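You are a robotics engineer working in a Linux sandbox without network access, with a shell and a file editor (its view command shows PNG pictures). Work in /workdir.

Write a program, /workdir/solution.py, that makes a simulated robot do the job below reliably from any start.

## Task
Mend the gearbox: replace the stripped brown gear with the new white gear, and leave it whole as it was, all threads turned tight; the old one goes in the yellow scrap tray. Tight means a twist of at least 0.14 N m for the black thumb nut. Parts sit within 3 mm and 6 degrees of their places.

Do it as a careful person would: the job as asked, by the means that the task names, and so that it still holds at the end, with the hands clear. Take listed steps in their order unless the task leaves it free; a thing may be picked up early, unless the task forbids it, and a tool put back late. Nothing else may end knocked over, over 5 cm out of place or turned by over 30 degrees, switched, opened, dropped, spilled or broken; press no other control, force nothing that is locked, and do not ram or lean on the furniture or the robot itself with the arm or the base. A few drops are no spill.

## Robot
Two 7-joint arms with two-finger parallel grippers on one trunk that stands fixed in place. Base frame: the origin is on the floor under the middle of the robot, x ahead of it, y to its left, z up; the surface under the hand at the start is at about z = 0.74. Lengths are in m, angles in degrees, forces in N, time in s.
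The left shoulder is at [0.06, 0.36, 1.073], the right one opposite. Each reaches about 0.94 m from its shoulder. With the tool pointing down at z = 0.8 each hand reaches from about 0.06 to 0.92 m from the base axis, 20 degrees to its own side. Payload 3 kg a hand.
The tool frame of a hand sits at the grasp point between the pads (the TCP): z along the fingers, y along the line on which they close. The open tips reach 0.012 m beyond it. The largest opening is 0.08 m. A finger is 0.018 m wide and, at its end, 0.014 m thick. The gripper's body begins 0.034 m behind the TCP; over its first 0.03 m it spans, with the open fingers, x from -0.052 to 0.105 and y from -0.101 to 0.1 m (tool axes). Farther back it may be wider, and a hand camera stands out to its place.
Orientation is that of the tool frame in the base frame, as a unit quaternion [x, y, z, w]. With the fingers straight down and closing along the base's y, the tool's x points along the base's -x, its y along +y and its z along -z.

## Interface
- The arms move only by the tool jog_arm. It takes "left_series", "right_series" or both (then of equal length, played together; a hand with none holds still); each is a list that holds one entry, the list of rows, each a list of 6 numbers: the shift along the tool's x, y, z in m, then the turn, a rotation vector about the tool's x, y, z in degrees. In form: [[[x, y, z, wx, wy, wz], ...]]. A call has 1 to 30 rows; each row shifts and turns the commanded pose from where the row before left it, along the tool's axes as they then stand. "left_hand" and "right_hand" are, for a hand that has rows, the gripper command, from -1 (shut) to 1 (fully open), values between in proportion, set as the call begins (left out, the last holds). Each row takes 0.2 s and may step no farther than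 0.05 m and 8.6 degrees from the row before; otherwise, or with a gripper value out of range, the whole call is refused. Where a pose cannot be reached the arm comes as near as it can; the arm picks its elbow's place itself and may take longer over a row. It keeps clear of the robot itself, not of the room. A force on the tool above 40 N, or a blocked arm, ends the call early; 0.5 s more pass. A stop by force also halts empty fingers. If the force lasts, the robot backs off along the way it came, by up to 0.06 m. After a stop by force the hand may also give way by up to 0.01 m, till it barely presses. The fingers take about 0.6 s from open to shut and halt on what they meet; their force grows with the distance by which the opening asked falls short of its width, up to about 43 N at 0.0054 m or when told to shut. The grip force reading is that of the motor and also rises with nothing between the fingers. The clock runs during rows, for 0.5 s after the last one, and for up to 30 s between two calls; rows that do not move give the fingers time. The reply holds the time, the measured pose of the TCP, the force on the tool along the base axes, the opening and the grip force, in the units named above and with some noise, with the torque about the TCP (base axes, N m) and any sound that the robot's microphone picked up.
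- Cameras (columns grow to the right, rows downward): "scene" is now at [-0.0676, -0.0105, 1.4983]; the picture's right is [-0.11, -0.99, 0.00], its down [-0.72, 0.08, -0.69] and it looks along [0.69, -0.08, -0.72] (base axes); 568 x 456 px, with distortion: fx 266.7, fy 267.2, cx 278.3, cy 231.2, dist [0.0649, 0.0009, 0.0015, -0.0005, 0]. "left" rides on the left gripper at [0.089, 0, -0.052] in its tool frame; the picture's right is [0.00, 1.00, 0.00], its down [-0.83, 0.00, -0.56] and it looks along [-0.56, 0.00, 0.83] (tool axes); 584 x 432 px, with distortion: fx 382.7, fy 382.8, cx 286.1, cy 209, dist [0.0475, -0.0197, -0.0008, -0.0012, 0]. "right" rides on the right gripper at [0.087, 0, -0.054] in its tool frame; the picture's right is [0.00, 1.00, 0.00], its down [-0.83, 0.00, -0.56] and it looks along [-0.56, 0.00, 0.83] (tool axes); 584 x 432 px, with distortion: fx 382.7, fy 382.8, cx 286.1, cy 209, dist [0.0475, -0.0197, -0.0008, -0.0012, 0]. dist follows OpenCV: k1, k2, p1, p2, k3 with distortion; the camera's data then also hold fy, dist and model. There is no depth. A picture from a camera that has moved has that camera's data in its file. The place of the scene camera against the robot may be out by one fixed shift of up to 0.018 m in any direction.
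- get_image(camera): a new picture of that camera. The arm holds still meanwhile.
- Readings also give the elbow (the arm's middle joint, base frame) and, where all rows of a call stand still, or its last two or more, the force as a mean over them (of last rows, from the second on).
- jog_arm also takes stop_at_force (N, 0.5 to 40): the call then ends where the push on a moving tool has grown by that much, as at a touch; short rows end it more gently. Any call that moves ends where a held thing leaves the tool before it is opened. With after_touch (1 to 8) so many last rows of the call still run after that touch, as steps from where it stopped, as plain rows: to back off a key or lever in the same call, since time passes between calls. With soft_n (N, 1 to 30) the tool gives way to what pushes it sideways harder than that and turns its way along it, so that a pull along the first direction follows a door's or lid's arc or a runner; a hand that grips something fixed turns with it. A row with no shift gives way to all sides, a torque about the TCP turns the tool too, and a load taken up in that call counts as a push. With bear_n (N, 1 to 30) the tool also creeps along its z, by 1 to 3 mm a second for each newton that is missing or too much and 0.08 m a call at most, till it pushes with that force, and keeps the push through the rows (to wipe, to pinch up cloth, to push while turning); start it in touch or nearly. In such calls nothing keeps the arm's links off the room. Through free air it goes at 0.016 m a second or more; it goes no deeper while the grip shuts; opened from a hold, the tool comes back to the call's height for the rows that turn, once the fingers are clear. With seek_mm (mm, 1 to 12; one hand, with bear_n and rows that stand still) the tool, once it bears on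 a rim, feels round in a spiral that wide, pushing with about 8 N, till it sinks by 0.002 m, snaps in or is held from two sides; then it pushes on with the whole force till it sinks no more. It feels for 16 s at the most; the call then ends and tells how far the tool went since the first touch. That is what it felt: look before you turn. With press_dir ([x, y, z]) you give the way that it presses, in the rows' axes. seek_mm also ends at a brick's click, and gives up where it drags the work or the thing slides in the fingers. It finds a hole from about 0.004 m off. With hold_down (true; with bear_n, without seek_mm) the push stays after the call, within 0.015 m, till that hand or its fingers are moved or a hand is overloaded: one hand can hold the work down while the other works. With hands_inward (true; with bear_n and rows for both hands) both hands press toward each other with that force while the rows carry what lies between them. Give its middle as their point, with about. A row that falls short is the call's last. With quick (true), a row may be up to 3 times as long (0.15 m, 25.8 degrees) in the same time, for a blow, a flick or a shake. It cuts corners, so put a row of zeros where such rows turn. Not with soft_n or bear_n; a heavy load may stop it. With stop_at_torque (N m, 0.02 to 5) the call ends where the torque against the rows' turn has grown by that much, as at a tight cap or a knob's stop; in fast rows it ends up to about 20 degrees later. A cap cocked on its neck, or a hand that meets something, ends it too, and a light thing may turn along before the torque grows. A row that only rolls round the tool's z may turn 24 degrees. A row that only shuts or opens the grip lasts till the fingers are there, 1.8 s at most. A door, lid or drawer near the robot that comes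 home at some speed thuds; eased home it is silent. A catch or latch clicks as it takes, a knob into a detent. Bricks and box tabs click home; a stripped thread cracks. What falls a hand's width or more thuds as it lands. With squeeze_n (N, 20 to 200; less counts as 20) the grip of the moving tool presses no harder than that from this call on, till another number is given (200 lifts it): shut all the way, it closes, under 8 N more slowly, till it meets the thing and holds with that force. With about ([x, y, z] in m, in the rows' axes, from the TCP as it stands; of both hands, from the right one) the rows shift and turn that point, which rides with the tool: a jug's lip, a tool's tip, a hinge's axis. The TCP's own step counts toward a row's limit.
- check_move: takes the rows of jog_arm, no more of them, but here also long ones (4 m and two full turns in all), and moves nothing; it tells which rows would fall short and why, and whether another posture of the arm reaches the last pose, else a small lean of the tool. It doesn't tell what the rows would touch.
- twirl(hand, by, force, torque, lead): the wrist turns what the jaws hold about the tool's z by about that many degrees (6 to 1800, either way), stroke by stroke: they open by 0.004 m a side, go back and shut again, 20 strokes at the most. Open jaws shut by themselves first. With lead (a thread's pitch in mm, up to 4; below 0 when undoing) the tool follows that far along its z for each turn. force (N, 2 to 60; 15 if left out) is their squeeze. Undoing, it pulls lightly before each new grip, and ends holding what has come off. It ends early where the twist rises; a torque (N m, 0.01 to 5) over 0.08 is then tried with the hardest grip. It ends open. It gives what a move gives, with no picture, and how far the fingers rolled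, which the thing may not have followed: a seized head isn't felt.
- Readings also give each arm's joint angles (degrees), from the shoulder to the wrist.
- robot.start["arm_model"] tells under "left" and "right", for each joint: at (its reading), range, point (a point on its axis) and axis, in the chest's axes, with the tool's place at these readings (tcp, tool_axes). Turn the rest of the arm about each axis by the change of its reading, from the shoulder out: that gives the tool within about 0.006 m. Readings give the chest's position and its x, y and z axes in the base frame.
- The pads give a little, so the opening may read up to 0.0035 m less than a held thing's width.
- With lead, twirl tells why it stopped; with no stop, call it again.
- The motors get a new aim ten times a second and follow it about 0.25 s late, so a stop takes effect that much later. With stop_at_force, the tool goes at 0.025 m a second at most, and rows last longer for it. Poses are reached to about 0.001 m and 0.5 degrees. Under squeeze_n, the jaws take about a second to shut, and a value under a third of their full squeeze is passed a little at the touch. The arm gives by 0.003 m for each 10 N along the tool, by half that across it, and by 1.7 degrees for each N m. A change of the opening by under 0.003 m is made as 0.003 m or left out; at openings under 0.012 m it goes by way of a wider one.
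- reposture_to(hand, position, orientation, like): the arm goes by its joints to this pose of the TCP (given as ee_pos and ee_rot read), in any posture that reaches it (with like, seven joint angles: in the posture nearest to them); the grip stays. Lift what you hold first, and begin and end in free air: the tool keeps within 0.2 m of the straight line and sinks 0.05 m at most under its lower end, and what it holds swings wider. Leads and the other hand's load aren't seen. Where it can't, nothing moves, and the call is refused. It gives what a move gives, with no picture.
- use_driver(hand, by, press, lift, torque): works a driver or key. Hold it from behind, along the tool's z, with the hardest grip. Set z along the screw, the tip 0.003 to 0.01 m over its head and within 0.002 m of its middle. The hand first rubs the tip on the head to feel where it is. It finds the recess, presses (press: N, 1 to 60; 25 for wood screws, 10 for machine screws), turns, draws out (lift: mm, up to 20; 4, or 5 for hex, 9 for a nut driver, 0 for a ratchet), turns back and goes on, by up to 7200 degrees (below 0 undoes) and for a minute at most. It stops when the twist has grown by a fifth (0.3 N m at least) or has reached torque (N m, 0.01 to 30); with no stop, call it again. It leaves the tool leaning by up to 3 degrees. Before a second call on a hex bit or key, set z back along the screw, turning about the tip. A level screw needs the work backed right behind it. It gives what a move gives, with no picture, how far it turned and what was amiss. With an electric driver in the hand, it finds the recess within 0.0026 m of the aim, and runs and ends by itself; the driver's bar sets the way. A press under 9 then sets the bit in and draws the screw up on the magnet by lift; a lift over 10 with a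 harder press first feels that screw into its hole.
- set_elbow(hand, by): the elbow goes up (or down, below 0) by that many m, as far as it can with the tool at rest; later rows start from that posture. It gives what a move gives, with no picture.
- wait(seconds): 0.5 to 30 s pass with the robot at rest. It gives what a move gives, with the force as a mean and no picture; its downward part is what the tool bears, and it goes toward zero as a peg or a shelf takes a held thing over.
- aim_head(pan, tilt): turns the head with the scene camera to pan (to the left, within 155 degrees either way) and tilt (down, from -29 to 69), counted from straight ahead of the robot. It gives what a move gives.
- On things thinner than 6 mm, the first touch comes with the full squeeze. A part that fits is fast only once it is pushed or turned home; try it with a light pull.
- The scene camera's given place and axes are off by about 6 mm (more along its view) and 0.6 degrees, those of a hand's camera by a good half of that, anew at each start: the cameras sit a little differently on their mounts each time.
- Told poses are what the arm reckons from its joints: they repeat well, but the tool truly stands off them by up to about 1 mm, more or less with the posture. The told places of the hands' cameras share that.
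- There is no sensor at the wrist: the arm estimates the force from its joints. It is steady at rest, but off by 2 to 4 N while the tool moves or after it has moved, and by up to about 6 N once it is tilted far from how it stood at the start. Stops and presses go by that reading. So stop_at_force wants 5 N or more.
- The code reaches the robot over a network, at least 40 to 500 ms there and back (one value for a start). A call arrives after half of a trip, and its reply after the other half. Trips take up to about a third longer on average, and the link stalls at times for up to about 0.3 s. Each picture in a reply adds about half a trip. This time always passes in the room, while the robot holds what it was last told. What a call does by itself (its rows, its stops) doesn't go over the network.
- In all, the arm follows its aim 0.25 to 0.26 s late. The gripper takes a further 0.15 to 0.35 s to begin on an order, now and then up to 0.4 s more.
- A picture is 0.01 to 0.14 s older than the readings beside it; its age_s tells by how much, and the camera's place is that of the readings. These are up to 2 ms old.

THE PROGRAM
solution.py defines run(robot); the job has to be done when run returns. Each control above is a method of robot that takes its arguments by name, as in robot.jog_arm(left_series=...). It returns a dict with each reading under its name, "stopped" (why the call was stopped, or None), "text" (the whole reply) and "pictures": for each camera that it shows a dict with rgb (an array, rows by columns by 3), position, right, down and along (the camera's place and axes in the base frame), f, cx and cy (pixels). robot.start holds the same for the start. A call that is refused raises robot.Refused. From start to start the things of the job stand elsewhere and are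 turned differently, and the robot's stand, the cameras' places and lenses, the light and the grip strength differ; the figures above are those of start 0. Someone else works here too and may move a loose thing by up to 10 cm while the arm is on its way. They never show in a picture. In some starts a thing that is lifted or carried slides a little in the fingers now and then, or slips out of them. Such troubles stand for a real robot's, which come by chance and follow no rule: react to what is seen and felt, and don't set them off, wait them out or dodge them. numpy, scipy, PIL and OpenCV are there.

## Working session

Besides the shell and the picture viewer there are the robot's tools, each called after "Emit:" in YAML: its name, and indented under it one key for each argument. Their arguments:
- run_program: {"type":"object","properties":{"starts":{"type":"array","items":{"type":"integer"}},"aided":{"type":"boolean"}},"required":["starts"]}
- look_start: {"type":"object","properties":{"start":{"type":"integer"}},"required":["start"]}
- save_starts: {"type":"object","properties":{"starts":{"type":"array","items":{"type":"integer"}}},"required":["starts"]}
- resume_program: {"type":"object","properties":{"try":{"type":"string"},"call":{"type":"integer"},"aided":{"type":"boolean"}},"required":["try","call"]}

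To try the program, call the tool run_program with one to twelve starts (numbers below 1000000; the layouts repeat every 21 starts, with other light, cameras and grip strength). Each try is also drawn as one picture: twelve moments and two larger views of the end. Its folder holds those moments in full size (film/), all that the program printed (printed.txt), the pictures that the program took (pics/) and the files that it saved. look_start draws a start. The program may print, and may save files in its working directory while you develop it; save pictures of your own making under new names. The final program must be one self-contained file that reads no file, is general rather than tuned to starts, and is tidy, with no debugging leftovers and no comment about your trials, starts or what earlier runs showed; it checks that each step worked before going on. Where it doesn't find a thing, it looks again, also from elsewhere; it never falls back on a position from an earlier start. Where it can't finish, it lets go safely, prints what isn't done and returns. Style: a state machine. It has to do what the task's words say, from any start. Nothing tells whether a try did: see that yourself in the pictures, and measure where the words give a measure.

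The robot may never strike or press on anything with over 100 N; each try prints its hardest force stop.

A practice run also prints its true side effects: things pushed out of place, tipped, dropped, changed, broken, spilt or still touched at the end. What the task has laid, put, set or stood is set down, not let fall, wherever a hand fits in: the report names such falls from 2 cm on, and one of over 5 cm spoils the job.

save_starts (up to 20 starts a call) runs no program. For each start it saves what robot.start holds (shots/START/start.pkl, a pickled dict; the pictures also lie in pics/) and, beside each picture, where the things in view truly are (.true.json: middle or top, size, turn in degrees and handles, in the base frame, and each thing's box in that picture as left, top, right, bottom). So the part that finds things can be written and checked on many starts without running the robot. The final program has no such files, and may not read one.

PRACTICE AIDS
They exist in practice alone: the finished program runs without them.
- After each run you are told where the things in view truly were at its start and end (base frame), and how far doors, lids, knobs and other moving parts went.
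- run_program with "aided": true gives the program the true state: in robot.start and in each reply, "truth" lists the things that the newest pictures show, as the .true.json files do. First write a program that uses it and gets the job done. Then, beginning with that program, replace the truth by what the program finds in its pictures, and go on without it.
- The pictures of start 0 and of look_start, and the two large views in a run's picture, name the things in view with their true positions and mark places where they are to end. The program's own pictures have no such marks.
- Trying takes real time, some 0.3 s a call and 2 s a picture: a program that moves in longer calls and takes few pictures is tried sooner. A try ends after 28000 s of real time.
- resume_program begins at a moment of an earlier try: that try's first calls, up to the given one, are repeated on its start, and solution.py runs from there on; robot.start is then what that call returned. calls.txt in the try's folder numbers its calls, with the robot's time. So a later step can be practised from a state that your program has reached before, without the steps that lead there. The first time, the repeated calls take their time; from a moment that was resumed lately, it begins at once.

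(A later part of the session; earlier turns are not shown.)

Emit:
resume_program:
  try: "runs/022_start303"
  call: 78
  aided: true

```text
start 303: the program ran to its end; ended at 2702 s after 931 calls; force stops 0; side effects: none; picture: runs/030_start303/film.png
truly, at the start (base frame, m): new white gear middle [0.67, 0.067, 0.751], turned 10.0 degrees; large green gear middle [0.735, -0.079, 0.766], turned -90.0 degrees; clear gearbox cover middle [0.735, -0.072, 0.788], turned -90.0 degrees; black thumb nut middle [0.735, -0.122, 0.79], turned -90.0 degrees; stripped brown gear middle [0.735, -0.048, 0.765], turned -90.0 degrees; scrap top [0.655, -0.306, 0.744], turned -64.0 degrees; yellow scrap tray middle [0.655, -0.306, 0.751], turned -64.0 degrees; front carton flap middle [0.878, 0.287, 0.825], turned to 25.0 degrees (shut 180.0, open 0.0); green block middle [0.843, 0.146, 0.752], turned -39.0 degrees; white block middle [0.838, 0.094, 0.752], turned -22.0 degrees; red block middle [0.885, 0.15, 0.752], turned -90.0 degrees; right carton flap middle [0.952, 0.206, 0.827], turned to 38.0 degrees (shut 180.0, open 0.0); orange block middle [0.843, 0.042, 0.752], turned -5.0 degrees; yellow block middle [0.89, 0.098, 0.752], turned -73.0 degrees; blue block middle [0.885, 0.046, 0.752], turned -56.0 degrees; sixth signal lead middle [0.892, 0.377, 0.75]
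truly, at the end (base frame, m): new white gear middle [0.735, -0.048, 0.765], turned -108.0 degrees; large green gear middle [0.77, -0.209, 0.752], turned -178.0 degrees; clear gearbox cover middle [0.659, -0.03, 0.75], turned -77.0 degrees; black thumb nut middle [0.754, -0.273, 0.747], turned 15.0 degrees; stripped brown gear middle [0.609, 0.1, 0.751], turned -25.0 degrees; scrap top [0.655, -0.306, 0.744], turned -64.0 degrees; white block middle [0.838, 0.094, 0.752], turned -22.0 degrees; green block middle [0.843, 0.146, 0.752], turned -39.0 degrees; orange block middle [0.843, 0.042, 0.752], turned -5.0 degrees; red block middle [0.885, 0.15, 0.752], turned -90.0 degrees; blue block middle [0.885, 0.046, 0.752], turned -56.0 degrees; cross screwdriver middle [0.845, -0.211, 0.755], turned -82.0 degrees; sixth signal lead middle [0.892, 0.377, 0.75]; yellow scrap tray middle [0.655, -0.306, 0.751], turned -64.0 degrees; belt speed dial middle [0.995, -0.024, 0.786], turned to 0.0 degrees (shut -120.0, open 120.0)
truly, parts that move: front carton flap turns from 180 (shut) to 0 (open) degrees: 25 at the start, 25 to 25 on the way, 25 at the end; right carton flap turns from 180 (shut) to 0 (open) degrees: 38 at the start, 38 to 38 on the way, 38 at the end; belt speed dial turns from -120 (shut) to 120 (open) degrees: 0 at the start, 0 to 0 on the way, 0 at the end; belt toggle switch turns from 0 (shut) to 25 (open) degrees: 0 at the start, 0 to 0 on the way, 0 at the end; parts scale tare button slides from 0 (shut) to 2 (open) mm: -0 at the start, -0 to -0 on the way, -0 at the end; back carton flap turns from 180 (shut) to 0 (open) degrees: 68 at the start, 68 to 68 on the way, 68 at the end; left carton flap turns from 180 (shut) to 0 (open) degrees: -0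 at the start, -0 to -0 on the way, -0 at the end
seed 27773
    the fingers do not get round the white gear where it lies
white gear box v 2 -> (724.8 67.4 0.3 h-3.1 t0.2) TRUE(725 68 0 y-167 t0) False 163s
nut box v 21 -> (659.1 -170.2 -0.7 h88.2 t0.0) TRUE(659 -170 0 y-161 t0) False 57s
green gear box v 28 -> (784.6 80.5 0.1 h-1.4 t0.1) TRUE(784 81 0 y-136 t180) False 4s
cover box v 30 -> (638.8 -39.6 0.6 h-0.9 t0.5) TRUE(639 -32 0 y-91 t0) False 50s
brown gear box v 36 -> (660.5 -122.9 -0.2 h-5.0 t0.1) TRUE(660 -123 0 y-152 t0) False 4s
white gear box v 38 -> (773.9 19.1 0.3 h2.5 t0.1) TRUE(774 19 0 y166 t0) False 10s
nut box v 40 -> (749.6 -244.3 -0.7 h-23.3 t0.0) TRUE(749 -244 0 y7 t0) False 170s
green gear box v 58 -> (674.5 -72.0 0.4 h-3.6 t0.1) TRUE(675 -72 0 y-146 t180) False 3s
cover box v 60 -> (658.6 -37.9 -5.0 h20.3 t4.8) TRUE(656 -30 -7 y-72 t172) False 45s
brown gear box v 71 -> (621.1 -174.8 0.3 h-2.6 t0.2) TRUE(621 -174 0 y-52 t0) False 118s
solution.py:188: RuntimeWarning: invalid value encountered in sqrt
  out = lead * towards + side * np.sqrt(1 - lead ** 2) * np.cross(axis, towards)
    the white gear is nowhere to be seen
    the white gear is nowhere to be seen
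GAVE UP white gear box v 91
    the nut is caught
nut box v 228 -> (754.6 -273.3 -0.8 h-115.3 t0.0) TRUE(754 -273 0 y15 t0) False 166s
green gear box v 246 -> (769.4 -209.3 0.3 h-5.2 t0.3) TRUE(770 -209 0 y-178 t180) False 50s
SETBACK cover the fingers do not get round the cover where it lies
brown gear box v 329 -> (608.3 99.2 -0.1 h-0.8 t0.2) TRUE(609 100 0 y-25 t0) False 62s
t 2701.4
```

```bash
cd /workdir && ls && wc -l src/*.py && cat mk.sh && cat src/1_geometry.py
```

```text
dev
mk.sh
pics
runs
shots
solution.py
src
src_v22
start0
tmp
  309 src/1_geometry.py
  399 src/2_vision.py
  124 src/3_hand.py
  285 src/4_bench.py
  510 src/5_job.py
 1627 total
#!/bin/bash
# mk.sh [dev files...] : build solution.py
cd /workdir && cat src/[0-9]*.py "$@" > solution.py && python -c "import ast;ast.parse(open('solution.py').read())" && wc -l solution.py
"""Mend the gearbox: swap the stripped brown gear for the new white one and close the box again.

The hand cameras find each part by its colours and then measure it by fitting its outline.
A state machine takes the box apart, scraps the old gear and builds the box up again; every
step looks before it acts and checks its outcome, and a step that fails is begun anew.

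Poses are 4 x 4 matrices in the base frame, lengths are in m and angles in degrees.
"""
import re
from collections import Counter, namedtuple
from enum import Enum, auto
from functools import cached_property, lru_cache
from itertools import product

import cv2
import numpy as np
from scipy.optimize import minimize
from scipy.spatial import ConvexHull
from scipy.spatial.transform import Rotation

MM = 0.001
TABLE = 0.74


# ---------------------------------------------------------------------------- poses

def shift(x=0.0, y=0.0, z=0.0):
    pose = np.eye(4)
    pose[:3, 3] = x, y, z
    return pose


def turn(x=0.0, y=0.0, z=0.0):
    pose = np.eye(4)
    pose[:3, :3] = cv2.Rodrigues(np.radians([x, y, z]))[0]
    return pose


def nudge(step):
    """The pose for a small step given as three shifts in mm and three turns in degrees."""
    return shift(*np.multiply(step[:3], MM)) @ turn(*step[3:])


def inverse(pose):
    return np.linalg.inv(pose)


def apply(pose, points):
    return np.asarray(points) @ pose[:3, :3].T + pose[:3, 3]


def raised(pose, height):
    return shift(z=height) @ pose


def rotation_vector(pose):
    return Rotation.from_matrix(pose[:3, :3]).as_rotvec(degrees=True)


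def heading(pose):
    """How far the y axis of a pose is turned about the vertical."""
    return np.degrees(np.arctan2(-pose[0, 1], pose[1, 1]))


def tilt(pose):
    return np.degrees(np.arccos(np.clip(pose[2, 2], -1, 1)))


def lean_of(tool):
    """How far a tool leans from straight down about the line of its jaws; above 0 with its camera low."""
    return np.degrees(np.arctan2(-tool[2, 0], -tool[2, 2]))


def wrap(angle, period=360.0):
    return (angle + period / 2) % period - period / 2


def apart(first, second):
    """The level distance between two poses."""
    return np.linalg.norm(first[:2, 3] - second[:2, 3])


def distance(first, second):
    return np.linalg.norm(first[:3, 3] - second[:3, 3])


def upright(pose, z):
    return shift(pose[0, 3], pose[1, 3], z) @ turn(z=heading(pose))


# ---------------------------------------------------------------------------- shapes, drawn in mm

def ring(radius, z, count=24, at=(0, 0)):
    angles = np.arange(count) * 2 * np.pi / count
    return np.c_[at[0] + radius * np.cos(angles), at[1] + radius * np.sin(angles), np.full(count, z)]


def rectangle(x0, x1, y0, y1, z):
    return np.array([[x0, y0, z], [x1, y0, z], [x1, y1, z], [x0, y1, z]], float)


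def mesh(xs, ys, z):
    return np.array([[x, y, z] for x, y in product(xs, ys)], float)


def prism(top, bottom):
    return np.vstack([top, np.c_[top[:, :2], np.full(len(top), bottom)]])


def trace(corners, counts=1, closed=True):
    """Points along the sides of a polygon; each row holds a point and the direction there."""
    corners = np.asarray(corners, float)
    sides = list(zip(corners, np.roll(corners, -1, axis=0)))[:None if closed else -1]
    return np.array([np.r_[a + (b - a) * (k + 0.5) / count, (b - a) / np.linalg.norm(b - a)]
                     for (a, b), count in zip(sides, np.resize(counts, len(sides)))
                     for k in range(count)])


def circle(radius, z, count=32, at=(0, 0)):
    return trace(ring(radius / np.cos(np.pi / count), z, count, at))


def toothed(count, tip, root, z, bottom=None):
    """The rim of a gear's upper face; with bottom, also the tips of the teeth on its lower face."""
    angles = (np.arange(count)[:, None] + [-0.35, -0.18, 0.18, 0.35]).ravel() * 2 * np.pi / count
    radii = np.tile([root, tip, tip, root], count)
    rim = trace(np.c_[radii * np.cos(angles), radii * np.sin(angles), np.full(len(angles), z)])
    return rim if bottom is None else np.vstack([rim, rim[1::4] + [0, 0, bottom - z, 0, 0, 0]])


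class Solid:
    """A convex body."""

    def __init__(self, corners):
        self.corners = np.asarray(corners) * MM
        self.planes = np.unique(ConvexHull(self.corners).equations.round(7), axis=0)

    def distance(self, points):
        """About how far the nearest of the points is from the body; below 0 if it is inside."""
        return (points @ self.planes[:, :3].T + self.planes[:, 3]).max(axis=1).min()

    def flattens(self, points, eye):
        """Which of the points lie on edges of the body that are no part of its silhouette."""
        touching = np.abs(points @ self.planes[:, :3].T + self.planes[:, 3]) < 0.01 * MM
        facing = eye @ self.planes[:, :3].T + self.planes[:, 3] > 0
        return ((touching & facing).sum(axis=1) == 2) | ((touching & ~facing).sum(axis=1) == 2)

    def hides(self, points, eye):
        near = points @ self.planes[:, :3].T + self.planes[:, 3] + 0.3 * MM
        far = eye @ self.planes[:, :3].T + self.planes[:, 3] + 0.3 * MM
        share = near / np.where(near == far, 1e-12, near - far)
        enters = np.where((near > 0) & (far <= 0), share, 0).max(axis=1)
        leaves = np.where((near <= 0) & (far > 0), share, 1).min(axis=1)
        return (enters < leaves) & ~((near > 0) & (far > 0)).any(axis=1)


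class Shape:
    """The looks of a thing, about the middle of its foot.

    lines are its sharp edges and rods its round bodies (two ends and a radius), of which the
    flanks show. solids are opaque; panes hide nothing, and only their silhouettes show. patches
    name the colour that level sets of points have (weight above 0) or lack (below 0). It looks
    the same after a turn by period.
    """

    def __init__(self, lines, solids, patches, rods=(), panes=(), period=360.0, is_round=False):
        self.lines = np.vstack(lines) * [MM, MM, MM, 1, 1, 1]
        self.rods = [(np.multiply(a, MM), np.multiply(b, MM), radius * MM) for a, b, radius in rods]
        self.solids, self.panes = [Solid(corners) for corners in solids], [Solid(corners) for corners in panes]
        self.bodies = self.solids + self.panes
        self.corners = np.vstack([body.corners for body in self.bodies])
        self.patches = [(colour, weight, points * MM) for colour, weight, points in patches]
        self.period, self.is_round = period, is_round

    def outline(self, eye):
        rows = [self.lines]
        for pane in self.panes:
            rows = [rows[0][~pane.flattens(rows[0][:, :3], eye)]]
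        for a, b, radius in self.rods:
            length = np.linalg.norm(b - a)
            axis = (b - a) / length
            towards = eye - a - axis * ((eye - a) @ axis)
            lead = radius / np.linalg.norm(towards)
            towards /= np.linalg.norm(towards)
            count = max(3, int(length / (2 * MM)))
            spine = a + (np.arange(count)[:, None] + 0.5) / count * (b - a)
            for side in (-1, 1):
                out = lead * towards + side * np.sqrt(1 - lead ** 2) * np.cross(axis, towards)
                rows.append(np.c_[spine + radius * out, np.tile(axis, (count, 1))])
        return np.vstack(rows)


STUD_Y, SHAFT_Y = -43.0, 31.0


def gearbox_shape():
    """The fixed parts; the origin lies on the table under the green gear's shaft."""
    plate = rectangle(-31.4, 31.4, -60.1, 74.3, 11.7)
    tabs = [rectangle(-10.7, 10.7, y0, y1, 2.9)[[0, 3, 2, 1]] for y0, y1 in ((-60, -76.7), (74.3, 90.7))]
    posts = [ring(4.57, 38, 6, (25, -21)), ring(5.55, 38, 6, (-21, 65))]
    motor = [[x, 59 + y, 18 + z] for x in (27, 60) for y, z, _ in ring(11.7, 0, 16)]
    return Shape(
        lines=[trace(plate, [20, 40])] + [trace(tab, 8, False) for tab in tabs] + [trace(top, 3) for top in posts],
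        rods=[((29, 59, 18), (58, 59, 18), 11.85), ((0, STUD_Y, 39), (0, STUD_Y, 52), 2.95)]
        + [((0, y, 16), (0, y, 39), 2.45) for y in (0, SHAFT_Y)],
        solids=[prism(plate, 0), motor, prism(ring(6, 38, 6, (0, STUD_Y)), 12), prism(ring(2.9, 54, 12, (0, STUD_Y)), 12)]
        + [prism(top, 12) for top in posts] + [prism(tab, 0) for tab in tabs]
        + [prism(ring(2.4, 43, 12, (0, y)), 12) for y in (0, SHAFT_Y)],
        patches=[("red", 1, mesh((42, 48, 54), (54, 59, 64), 27)),
                 ("green", 1, ring(17, 29, 16)),
                 ("black", 0.5, mesh((-9, 0, 9), (13, 18), 59)),
                 ("black", 0.5, ring(7, 57, 8, (0, STUD_Y))),
                 ("wood", -1, mesh((-26, 26), np.arange(-54, 70, 12), 12)),
                 ("wood", 0.5, mesh((-48,), np.arange(-54, 70, 12), 0))])


def green_shape():
    return Shape(
        lines=[toothed(48, 24.9, 22.9, 15, 9), circle(7, 23), circle(7, 0)],
        rods=[((0, 0, 16), (0, 0, 22), 7)],
        solids=[prism(ring(23.2, 15), 9), prism(ring(7, 23), 0)],
        patches=[("green", 2, ring(16, 15, 16)), ("green", -1, ring(33, 15, 24))],
        period=360 / 48, is_round=True)


def small_gear_shape(colour):
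    return Shape(
        lines=[toothed(44, 23.0, 20.9, 6.3, 0), circle(6.5, 22.6), circle(2.57, 22.6, 16)],
        rods=[((0, 0, 17.5), (0, 0, 22), 6.5)],
        solids=[prism(ring(21.2, 6.3), 0), prism(ring(7.8, 16.5), 6), prism(ring(6.5, 22.6), 6)],
        patches=[(colour, 2, ring(18, 6.3, 24)), (colour, -1.5, ring(30, 6.3, 24))],
        period=360 / 44, is_round=True)


def cover_shape():
    """A clear pane with a handle, whose rounded edges are rods round a core."""
    pane = rectangle(-28.1, 28.1, -57.1, 72, 5)
    top, base = (rectangle(-13.6, 13.6, 9.4, 21.1, z) for z in (19.8, 7.0))
    edges = [*zip(top, np.roll(top, 1, axis=0)), *zip(base, np.roll(base, 1, axis=0)), *zip(top, base)]
    handle = [corner + 1.5 * out for corner in (*top, *base) for out in (*np.eye(3), *-np.eye(3))]
    return Shape(
        lines=[trace(pane, [14, 30]), trace(pane * [1, 1, 0], [14, 30])],
        rods=[(a, b, 1.5) for a, b in edges],
        solids=[handle], panes=[prism(pane, 0)],
        patches=[("black", 2, mesh((-10, -5, 0, 5, 10), (12.5, 18.5), 21)),
                 ("black", -1, mesh((-24, -12, 0, 12, 24), (-8, 39), 5))])


def nut_shape():
    ridges = np.tile([[11.0, 11.0, 1], [10.4, 10.4, 1]], (18, 1))
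    return Shape(
        lines=[trace(ring(1, z, 36) * ridges) for z in (5.8, 13.3)] + [circle(3.7, 14, 16), circle(6.7, 0, 24)],
        solids=[prism(ring(10.5, 13.3), 5.8), prism(ring(6.7, 6), 0)],
        patches=[("black", 2, ring(7, 12, 12)), ("black", -1, ring(23, 7, 24))],
        period=360 / 18, is_round=True)


def tray_shape():
    rim, foot = rectangle(-55, 55, -45, 45, 22), rectangle(-53, 53, -43, 43, 0)
    sides = [np.vstack([np.linspace(rim[k - 1], rim[k], 16), foot[[k - 1, k]]]) for k in range(4)]
    walls = [np.vstack([side, side * [0.96, 0.95, 1]]) for side in sides]
    return Shape(
        lines=[trace(rim, [22, 18]), trace(foot, [22, 18])], solids=[],
        panes=walls + [prism(rectangle(-52, 52, -42, 42, 4), 0)],
        patches=[("yellow", 2, trace(rectangle(-49, 49, -39, 39, 18), [8, 6])[:, :3]),
                 ("yellow", -1, trace(rectangle(-64, 64, -54, 54, 14), [8, 6])[:, :3])],
        period=180.0)


SHAPES = {"gearbox": gearbox_shape(), "green gear": green_shape(), "brown gear": small_gear_shape("brown"),
          "white gear": small_gear_shape("white"), "cover": cover_shape(), "nut": nut_shape(), "tray": tray_shape()}

SEATS = {"green gear": shift(z=14 * MM), "brown gear": shift(y=SHAFT_Y * MM, z=14 * MM),
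         "white gear": shift(y=SHAFT_Y * MM, z=14 * MM), "cover": shift(z=38 * MM),
         "nut": shift(y=STUD_Y * MM, z=43 * MM)}


def lowest(name, pose):
    """How high the lowest point of a thing at that pose is over the table."""
    return apply(pose, SHAPES[name].corners)[:, 2].min() - TABLE


def at_height(name, pose, height):
    return raised(pose, height - lowest(name, pose))


def nearest_gap(pose, bodies, points, scene):
    """The smallest gap between the things of a scene and some bodies, with these points on them, at a pose."""
    gaps = [np.inf]
    for name, place in scene.items():
        if apart(place, pose) < np.linalg.norm(points, axis=1).max() + 0.1:
            relative = inverse(place) @ pose
            theirs, ours = apply(inverse(relative), SHAPES[name].corners), apply(relative, points)
            gaps += [body.distance(theirs) for body in bodies] + [body.distance(ours) for body in SHAPES[name].bodies]
    return min(gaps)


def finger_solids(opening):
    """The two fingers in the tool frame."""
    profile = [(-1, 13), (15, 13), (-1, -10), (28, -12), (10, -40), (45, -40)]
    return [Solid([[x, side * (opening / 2 / MM + y), z] for x in (-10, 10) for y, z in profile]) for side in (-1, 1)]


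def finger_lines(opening):
    """The sharp edges on the camera's side of the fingertips, in the tool frame."""
    edges = [((9.35, -3), (9.35, 7)), ((14.2, -3), (14.2, 7)), ((1.5, 9.05), (8, 9.05))]
    rows = [trace([[9, side * (opening / 2 / MM + y), z] for y, z in edge], 8, False) for edge in edges for side in (-1, 1)]
    return np.vstack(rows) * [MM, MM, MM, 1, 1, 1]
```

```bash
cd /workdir && cat src/2_vision.py
```

```text
# ---------------------------------------------------------------------------- pictures

CELL = 2 * MM
GRID_X, GRID_Y = np.arange(0.35, 1.05, CELL), np.arange(-0.65, 0.65, CELL)
GRID = np.stack(np.meshgrid(GRID_X, GRID_Y, indexing="ij"), axis=-1)

# Ranges of lightness, redness and blueness: natural logarithms, counted from the table's wood.
COLOURS = {"wood": ((-0.9, 9), (-0.07, 0.15), (-0.2, 0.08)),
           "white": ((-0.55, 9), (-0.2, -0.07), (0.08, 0.3)),
           "black": ((-9, -0.5), (-0.22, 0.0), (0.03, 0.4)),
           "dark": ((-9, -0.9), (-0.22, 0.15), (-0.3, 0.4)),
           "green": ((-9, 9), (-9, -0.25), (-0.3, 0.25)),
           "brown": ((-1.4, 9), (-0.05, 0.15), (-0.43, -0.15)),
           "yellow": ((-9, 9), (-0.05, 0.3), (-9, -0.38)),
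           "red": ((-9, 9), (0.3, 9), (-0.1, 9))}
BEARERS = {"white": ("gearbox", "white gear"), "black": ("cover", "nut")}


def cells(points):
    """The rows and columns of the table's grid under these points."""
    index = np.round((points[..., :2] - GRID[0, 0]) / CELL).astype(int)
    return np.clip(index[..., 0], 0, len(GRID_X) - 1), np.clip(index[..., 1], 0, len(GRID_Y) - 1)


def sample(image, pixels, outside=0.0):
    return cv2.remap(image, pixels.astype(np.float32), None, cv2.INTER_LINEAR, borderValue=outside)


def blurred(image, sigma):
    return cv2.GaussianBlur(image, (0, 0), sigma)


def grown(mask, by):
    return cv2.dilate(mask, np.ones((2 * by + 1, 2 * by + 1), np.uint8))


def crossing(by_column, by_row, level, nx, ny):
    """The colour gradient across an edge with the normal nx, ny, and how clear an edge that makes."""
    across = np.linalg.norm(by_column * nx + by_row * ny, axis=-1)
    along = np.linalg.norm(by_column * ny - by_row * nx, axis=-1)
    return across, np.maximum(across - 0.7 * along, 0) / level


def told_pose(picture):
    """Where the camera that took a picture is said to be."""
    pose = shift(*picture["position"])
    axes = np.array([picture["right"], picture["down"], picture["along"]]).T
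    pose[:3, :3] = Rotation.from_matrix(axes).as_matrix()
    return pose


class View:
    """A picture from a hand's camera, with the pose and the opening of that hand."""

    def __init__(self, picture, hand):
        self.rgb = picture["rgb"].astype(np.float32)
        self.focal = np.array([picture["f"], picture.get("fy", picture["f"])])
        self.centre = np.array([picture["cx"], picture["cy"]])
        self.distortion = np.array(picture.get("dist", np.zeros(5)))
        self.hand, self.told, self.opening = hand, told_pose(picture), hand.opening
        self.tool = self.told @ inverse(hand.camera_place)
        self.fingers = finger_solids(hand.opening)

    @property
    def camera(self):
        return self.told @ self.hand.mount

    @property
    def eye(self):
        return self.camera[:3, 3]

    def pixels(self, points, camera=None):
        seen = apply(inverse(self.camera if camera is None else camera), points)
        depth = np.maximum(seen[..., 2], 0.01)
        x, y = seen[..., 0] / depth, seen[..., 1] / depth
        k1, k2, p1, p2, k3 = self.distortion
        r2 = np.minimum(x * x + y * y, 2.5)
        radial = 1 + r2 * (k1 + r2 * (k2 + r2 * k3))
        bent = [x * radial + 2 * p1 * x * y + p2 * (r2 + 2 * x * x),
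                y * radial + 2 * p2 * x * y + p1 * (r2 + 2 * y * y)]
        return np.stack(bent, axis=-1) * self.focal + self.centre

    def shows(self, points, scene):
        """Which of the points lie in the picture, hidden neither by the fingers nor by the scene."""
        pixels = self.pixels(points)
        shown = ((pixels > 4) & (pixels < np.array(self.rgb.shape[1::-1]) - 5)).all(axis=1)
        blockers = [(self.tool, self.fingers)] + [(pose, SHAPES[name].solids) for name, pose in scene.items()]
        for pose, solids in blockers:
            local, eye = apply(inverse(pose), points), apply(inverse(pose), self.eye)
            for solid in solids:
                shown &= ~solid.hides(local, eye)
        return shown

    def silhouette(self, pose, bodies):
        mask = np.zeros(self.rgb.shape[:2], np.uint8)
        for body in bodies:
            corners = np.clip(self.pixels(apply(pose, body.corners)), -5000, 5000)
            cv2.fillConvexPoly(mask, cv2.convexHull((8 * corners).astype(np.int32)), 1, shift=3)
        return mask

    def uncovered(self, scene, panes_too=False):
        """A mask of the pixels that show neither the fingers nor a thing of the scene."""
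        mask = self.silhouette(self.tool, self.fingers)
        for name, pose in scene.items():
            mask |= self.silhouette(pose, SHAPES[name].bodies if panes_too else SHAPES[name].solids)
        return (1 - grown(mask, 3)).astype(np.float32)

    def evidence(self, colour, scene):
        """For each pixel, from -1 to 1, whether a thing of that colour shows; 0 where the scene has one."""
        alike = {name: pose for name, pose in scene.items() if name in BEARERS.get(colour, ())}
        match = self.colour(colour)
        if colour == "black":       # black flanks take on the hue of what they mirror
            match = np.maximum(match, self.colour("dark"))
        return (2 * match - 1) * self.uncovered(alike)

    def from_above(self, image, z):
        """An image laid out on the table's grid, as if all that it shows were at height z."""
        return sample(image, self.pixels(np.dstack([GRID, np.full(GRID.shape[:2], z)])))

    @cached_property
    def slopes(self):
        """The colour gradients along columns and along rows, and the brightness about each pixel."""
        smooth = blurred(self.rgb, 0.8)
        level = blurred(smooth.mean(axis=2), 1.5) + 15
        return cv2.Scharr(smooth, -1, 1, 0) / 32, cv2.Scharr(smooth, -1, 0, 1) / 32, level

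    @cached_property
    def edge_map(self):
        """For each pixel and each of eight normals: from 0 to 1, how clear an edge lies there."""
        angles = np.arange(8) * np.pi / 8
        clearness = np.dstack([crossing(*self.slopes, np.cos(a), np.sin(a))[1] for a in angles.astype(np.float32)])
        return clearness / (clearness + 0.03)

    def nearest_edges(self, pixels, normals, reach):
        """How far along each normal the best edge within reach lies, and how much it counts."""
        steps = np.arange(-reach - 0.5, reach + 0.6, 0.5)
        probes = (pixels[:, None] + normals[:, None] * steps[:, None]).astype(np.float32)
        slopes = [cv2.remap(slope, probes, None, cv2.INTER_CUBIC, borderMode=cv2.BORDER_REPLICATE) for slope in self.slopes]
        across, clearness = crossing(*slopes, normals[:, None, :1], normals[:, None, 1:])
        peaks = (across[:, 1:-1] >= across[:, :-2]) & (across[:, 1:-1] > across[:, 2:])
        scores = peaks * np.sqrt(clearness[:, 1:-1]) * np.exp(-(steps[1:-1] / reach) ** 2)
        rows, best = np.arange(len(pixels)), scores.argmax(axis=1) + 1
        before, top, after = (across[rows, best + k] for k in (-1, 0, 1))
        offsets = steps[best] + 0.25 * np.clip((before - after) / np.minimum(before - 2 * top + after, -1e-6), -1, 1)
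        return offsets, np.clip((clearness[rows, best] - 0.012) / 0.05, 0, 1) * (scores.max(axis=1) > 0)

    @cached_property
    def tones(self):
        """Lightness, redness and blueness of each pixel, on a log scale, against the table's wood."""
        logs = np.log(blurred(self.rgb, 0.8) + 10)
        tones = np.dstack([logs[..., 1], logs[..., 0] - logs[..., 1], logs[..., 2] - logs[..., 1]])
        light, red, blue = tones[::2, ::2].reshape(-1, 3).T
        woody = (red > 0.04) & (red < 0.4) & (blue < -0.08) & (blue > -0.55) & (light > 4.2)
        wood = np.median(np.c_[light, red, blue][woody], axis=0) if woody.any() else np.array([5.3, 0.17, -0.25])
        return cv2.split(tones - wood.astype(np.float32))

    def colour(self, name):
        """For each pixel, from 0 to 1, how well it matches a colour."""
        match = np.ones(self.rgb.shape[:2], np.float32)
        for tone, (low, high), softness in zip(self.tones, COLOURS[name], (0.12, 0.025, 0.025)):
            match *= np.clip(0.5 + np.minimum(tone - low, high - tone) / (2 * softness), 0, 1)
        return match


# ---------------------------------------------------------------------------- finding by colours

def spot(view, name, others, z=TABLE, count=3):
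    """Where the view shows the colours of a thing that stands at height z: poses with scores, best first."""
    shape, border = SHAPES[name], int(0.1 / CELL)
    layers = [np.pad(view.from_above(view.evidence(colour, others), z + points[0, 2]), border)
              for colour, _, points in shape.patches]
    total = sum(abs(weight) for _, weight, _ in shape.patches)

    def scores(angle, row, column, height, width):
        result = np.zeros((height, width), np.float32)
        for layer, (_, weight, points) in zip(layers, shape.patches):
            corners = np.round(apply(turn(z=angle), points)[:, :2] / CELL).astype(int) + [border + row, border + column]
            result += weight / total / len(points) * sum(layer[i:i + height, j:j + width] for i, j in corners)
        return result

    angles = [0.0] if shape.is_round else np.arange(0, shape.period, 10.0)
    maps = np.array([scores(angle, 0, 0, *GRID.shape[:2]) for angle in angles])
    best, found = blurred(maps.max(axis=0), 1.5), []
    for _ in range(count):
        row, column = np.unravel_index(best.argmax(), best.shape)
        near = [0.0] if shape.is_round else angles[maps[:, row, column].argmax()] + np.arange(-14, 15, 2)
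        fits = np.array([scores(angle, row, column, 1, 1)[0, 0] for angle in near])
        angle = np.mean(np.compress(fits >= fits.max() - 0.03, near))
        found.append((shift(*GRID[row, column], z) @ turn(z=angle), float(fits.max())))
        cv2.circle(best, (int(column), int(row)), int(0.025 / CELL), -1.0, -1)
    return sorted(found, key=lambda item: -item[1])


def has_colour(view, scene, name):
    """Whether a thing of the scene shows its main colour where it should."""
    colour, _, points = SHAPES[name].patches[0]
    points = apply(scene[name], points)
    points = points[view.shows(points, {key: pose for key, pose in scene.items() if key != name})]
    return len(points) > 0 and sample(view.colour(colour), view.pixels(points)[None]).mean() > 0.45


# ---------------------------------------------------------------------------- measuring by outlines

def least_squares(misses, weights, spread, tolerance, guess=None):
    """The values that best remove the misses, outliers aside, and are likely within that spread of zero."""
    spread = np.maximum(spread, 1e-4)
    values = guess = np.zeros(len(spread)) if guess is None else guess
    start = misses(guess)
    slopes = np.array([(misses(guess + 0.01 * unit) - start) / 0.01 for unit in np.eye(len(spread))]).T
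    start = start - slopes @ guess
    for _ in range(6):
        trusted = slopes.T * weights / (1 + ((start + slopes @ values) / tolerance) ** 2)
        values = np.linalg.solve(trusted @ slopes + np.diag(1 / spread ** 2), -trusted @ start)
    return values


class Outline:
    """Edge points and their directions, in a frame with that pose, to be laid over a view."""

    def __init__(self, view, pose, rows):
        self.view, self.pose, self.points, self.directions = view, pose, rows[:, :3], rows[:, 3:]
        self.normals = self.targets = self.weights = None
        self.quality = 0.0

    @classmethod
    def of(cls, view, scene, names):
        """What shows of some things that move as one, in the frame of the first; None if too little."""
        pose, rows = scene[names[0]], []
        for name in names:
            local = SHAPES[name].outline(apply(inverse(scene[name]), view.eye))
            relative = inverse(pose) @ scene[name]
            rows.append(np.c_[apply(relative, local[:, :3]), local[:, 3:] @ relative[:3, :3].T])
        rows = np.vstack(rows)
        rows = rows[view.shows(apply(pose, rows[:, :3]), scene)]
        return cls(view, pose, rows) if len(rows) >= 25 else None

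    def project(self, pose):
        pixels = self.view.pixels(apply(pose, self.points))
        along = self.view.pixels(apply(pose, self.points + 1e-5 * self.directions)) - pixels
        return pixels, along[:, ::-1] * [-1, 1] / np.linalg.norm(along, axis=1, keepdims=True)

    def search(self, moves, turns):
        """The pose that lies best on edges, of those that one of the moves and one of the turns give."""
        best, best_score = self.pose, 0.0
        some = slice(None, None, 1 + len(self.points) // 400)
        for turned in (self.pose @ turn(z=angle) for angle in turns):
            normals = self.project(turned)[1][some]
            bins = np.round(np.arctan2(normals[:, 1], normals[:, 0]) * 8 / np.pi).astype(int) % 8
            pixels = self.view.pixels(apply(turned, self.points[some]) + moves[:, None]).round().astype(int)
            pixels = np.clip(pixels, 0, np.array(self.view.rgb.shape[1::-1]) - 1)
            scores = self.view.edge_map[pixels[..., 1], pixels[..., 0], bins].mean(axis=1)
            if scores.max() > best_score:
                best, best_score = shift(*moves[scores.argmax()]) @ turned, scores.max()
        return best

    def match(self, reach):
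        """Pair each point with the edge beside it."""
        pixels, self.normals = self.project(self.pose)
        offsets, self.weights = self.view.nearest_edges(pixels, self.normals, reach)
        self.targets = pixels + self.normals * offsets[:, None]
        self.quality = np.mean((self.weights > 0.1) & (np.abs(offsets) < 0.8))

    def misses(self, pose, camera=None):
        return ((self.view.pixels(apply(pose, self.points), camera) - self.targets) * self.normals).sum(axis=1)


def moved(scene, names, pose):
    """The scene with the first of these things at a new pose and the others carried along."""
    change = pose @ inverse(scene[names[0]])
    return {name: change @ old if name in names else old for name, old in scene.items()}


def lattice(*spans):
    """All the moves that some spans give; a span is a direction, a reach and a step, in mm."""
    axes = [np.arange(-round(reach / step), round(reach / step) + 1)[:, None] * step * MM * np.asarray(direction)
            / np.linalg.norm(direction) for direction, reach, step in spans]
    return np.array([sum(parts) for parts in product(*axes)])


def level_moves(reach, step):
    return ((1, 0, 0), reach, step), ((0, 1, 0), reach, step)


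def measure(view, scene, names, spread, moves, turns=None):
    """Search for the things' outline among the moves and turns, then fit it; None if too little shows."""
    outline = Outline.of(view, scene, names)
    if outline is None:
        return None
    if turns is None:
        shape = SHAPES[names[0]]
        turns = np.unique(np.arange(-3, 3) * shape.period / 6) if shape.is_round else np.arange(-3, 3.1, 1)
    found, step = outline.search(moves, turns), np.zeros(6)
    for reach in (3.0, 2.0, 2.0, 1.5):
        outline = Outline.of(view, moved(scene, names, found @ nudge(step)), names)
        if outline is None:
            return None
        outline.match(reach)
        step = least_squares(lambda guess: outline.misses(found @ nudge(guess)),
                             outline.weights, spread, max(0.4, reach / 4), step)
    outline.pose = found @ nudge(step)
    outline.match(1.5)
    return outline


def calibrate(hand, outlines, gearbox):
    """Work out how the hand's camera sits on its mount; return where the gearbox stands for this hand.

    The outlines are those of the gearbox from several attitudes. Once they have given a first
    answer, the fingertips in the same views sharpen it.
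    """
    gearbox = upright(gearbox, TABLE)
    spread = np.r_[[4, 4, 4, 0.4, 0.4, 0.4], [20, 20, 3, 0.1, 0.1, 5], ([0.3] * 3 + [0.08] * 3) * len(outlines)]
    values, fingertips = np.zeros(len(spread)), []

    def misses(guess):
        mount, box = nudge(guess[:6]), gearbox @ nudge(guess[6:12])
        return np.concatenate(
            [seen.misses(box @ nudge(play), seen.view.told @ mount) for seen, play in zip(outlines, guess[12:].reshape(-1, 6))]
            + [tips.misses(tips.pose, tips.view.told @ mount) for tips in fingertips])

    for tolerance, reach in ((20.0, None), (1.0, None), (2.0, 7.0), (0.5, 3.0), (0.4, 1.5)):
        if reach:
            fingertips = [Outline(seen.view, seen.view.tool, finger_lines(seen.view.opening)) for seen in outlines]
            for tips in fingertips:
                tips.match(reach)
        weights = np.concatenate([outline.weights for outline in outlines + fingertips])
        values = least_squares(misses, weights, spread, tolerance, values)
        hand.mount = nudge(values[:6])
    return gearbox @ nudge(values[6:12])


# ---------------------------------------------------------------------------- measuring by silhouettes

# The ranges of tilt at which a part may come to lie after a fall.
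POSTURES = {"nut": ((0, 0), (20, 48), (88, 92), (180, 180)),
            "cover": ((0, 45),),
            "green gear": ((0, 30), (30, 90)),
            "brown gear": ((0, 45), (45, 135), (135, 180)),
            "white gear": ((0, 45), (45, 135), (135, 180))}


class Silhouettes:
    """Several views of a place, in which a part may lie in any posture, on other things too."""

    def __init__(self, views, name, others, place):
        self.views, self.name, self.others, self.shape = views, name, others, SHAPES[name]
        colour = self.shape.patches[0][0]
        self.images = [view.evidence(colour, others) for view in views]
        corners = np.vstack([solid.corners for solid in self.shape.solids])
        self.middle, self.yaw = corners.mean(axis=0), heading(place)
        self.radius = np.ptp(corners, axis=0).max() / 2 * views[0].focal[0] / distance(views[0].camera, place)
        places = [*place[:2, 3], TABLE + 0.03] + lattice(*level_moves(60, 3), ((0, 0, 1), 27, 3)).reshape(41, -1, 3)
        votes = np.min([sample(blurred(image, self.radius / 2) - blurred(image, self.radius), view.pixels(places))
                        for view, image in zip(views, self.images)], axis=0)
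        self.blob, self.votes = places.reshape(-1, 3)[votes.argmax()], votes.max()

    def masks(self, pose):
        return [view.silhouette(pose, self.shape.solids) for view in self.views]

    def score(self, pose):
        """How well the part at that pose fills its colour and rests on something."""
        filled = np.mean([cv2.sumElems(cv2.copyTo(image, mask))[0] for image, mask in zip(self.images, self.masks(pose))])
        gap = min(lowest(self.name, pose), nearest_gap(pose, self.shape.bodies, self.shape.corners, self.others))
        return filled / (2.4 * self.radius ** 2) - 0.06 * min(abs(gap) / (4 * MM), 1)

    def climb(self, towards, low, high):
        """The best pose near the blob with a tilt in that range and in about that direction."""
        def pose(values):
            (x, y, z), (way, lean, spin) = self.blob + values[:3] * MM, values[3:]
            attitude = turn(z=way) @ turn(y=np.clip(lean, low, high)) @ turn(z=self.yaw + spin - way)
            return shift(x, y, z) @ attitude @ shift(*-self.middle)

        values = np.array([0, 0, 0, towards, (low + high) / 2, 0])
        for size in (1.0, 0.4):
            simplex = values + size * np.eye(7, 6) * [4, 4, 4, 25, 15, 25]
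            values = minimize(lambda values: -self.score(pose(values)), values, method="Nelder-Mead",
                              options={"initial_simplex": simplex, "maxfev": 110}).x
        return pose(values)

    def sharpness(self, pose):
        """How well the part's outline at about that pose lies on the edges in the views."""
        scene, moves = {**self.others, self.name: pose}, lattice(*level_moves(1.5, 0.5))
        outlines = [measure(view, scene, [self.name], [1, 1, 1, 2, 2, 5], moves) for view in self.views]
        return np.mean([outline.quality if outline else 0.0 for outline in outlines])

    def contrast(self, pose):
        """Up to 1, how much more of the part's colour shows within its silhouettes than round them."""
        return np.mean([cv2.mean(image, mask)[0] - cv2.mean(image, grown(mask, 8) - grown(mask, 2))[0]
                        for image, mask in zip(self.images, self.masks(pose))]) / 2

    def fit(self):
        """The part's pose; None if the views show no patch of its colour and shape."""
        if self.votes < 0.1:
            return None
        poses = [self.climb(towards, low, high) for low, high in POSTURES[self.name]
                 for towards in range(0, 360, 45 if high > low else 360)]
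        pose = max(poses, key=lambda pose: self.score(pose) + 0.5 * self.sharpness(pose))
        return pose if self.contrast(pose) + self.sharpness(pose) > 0.95 else None
```

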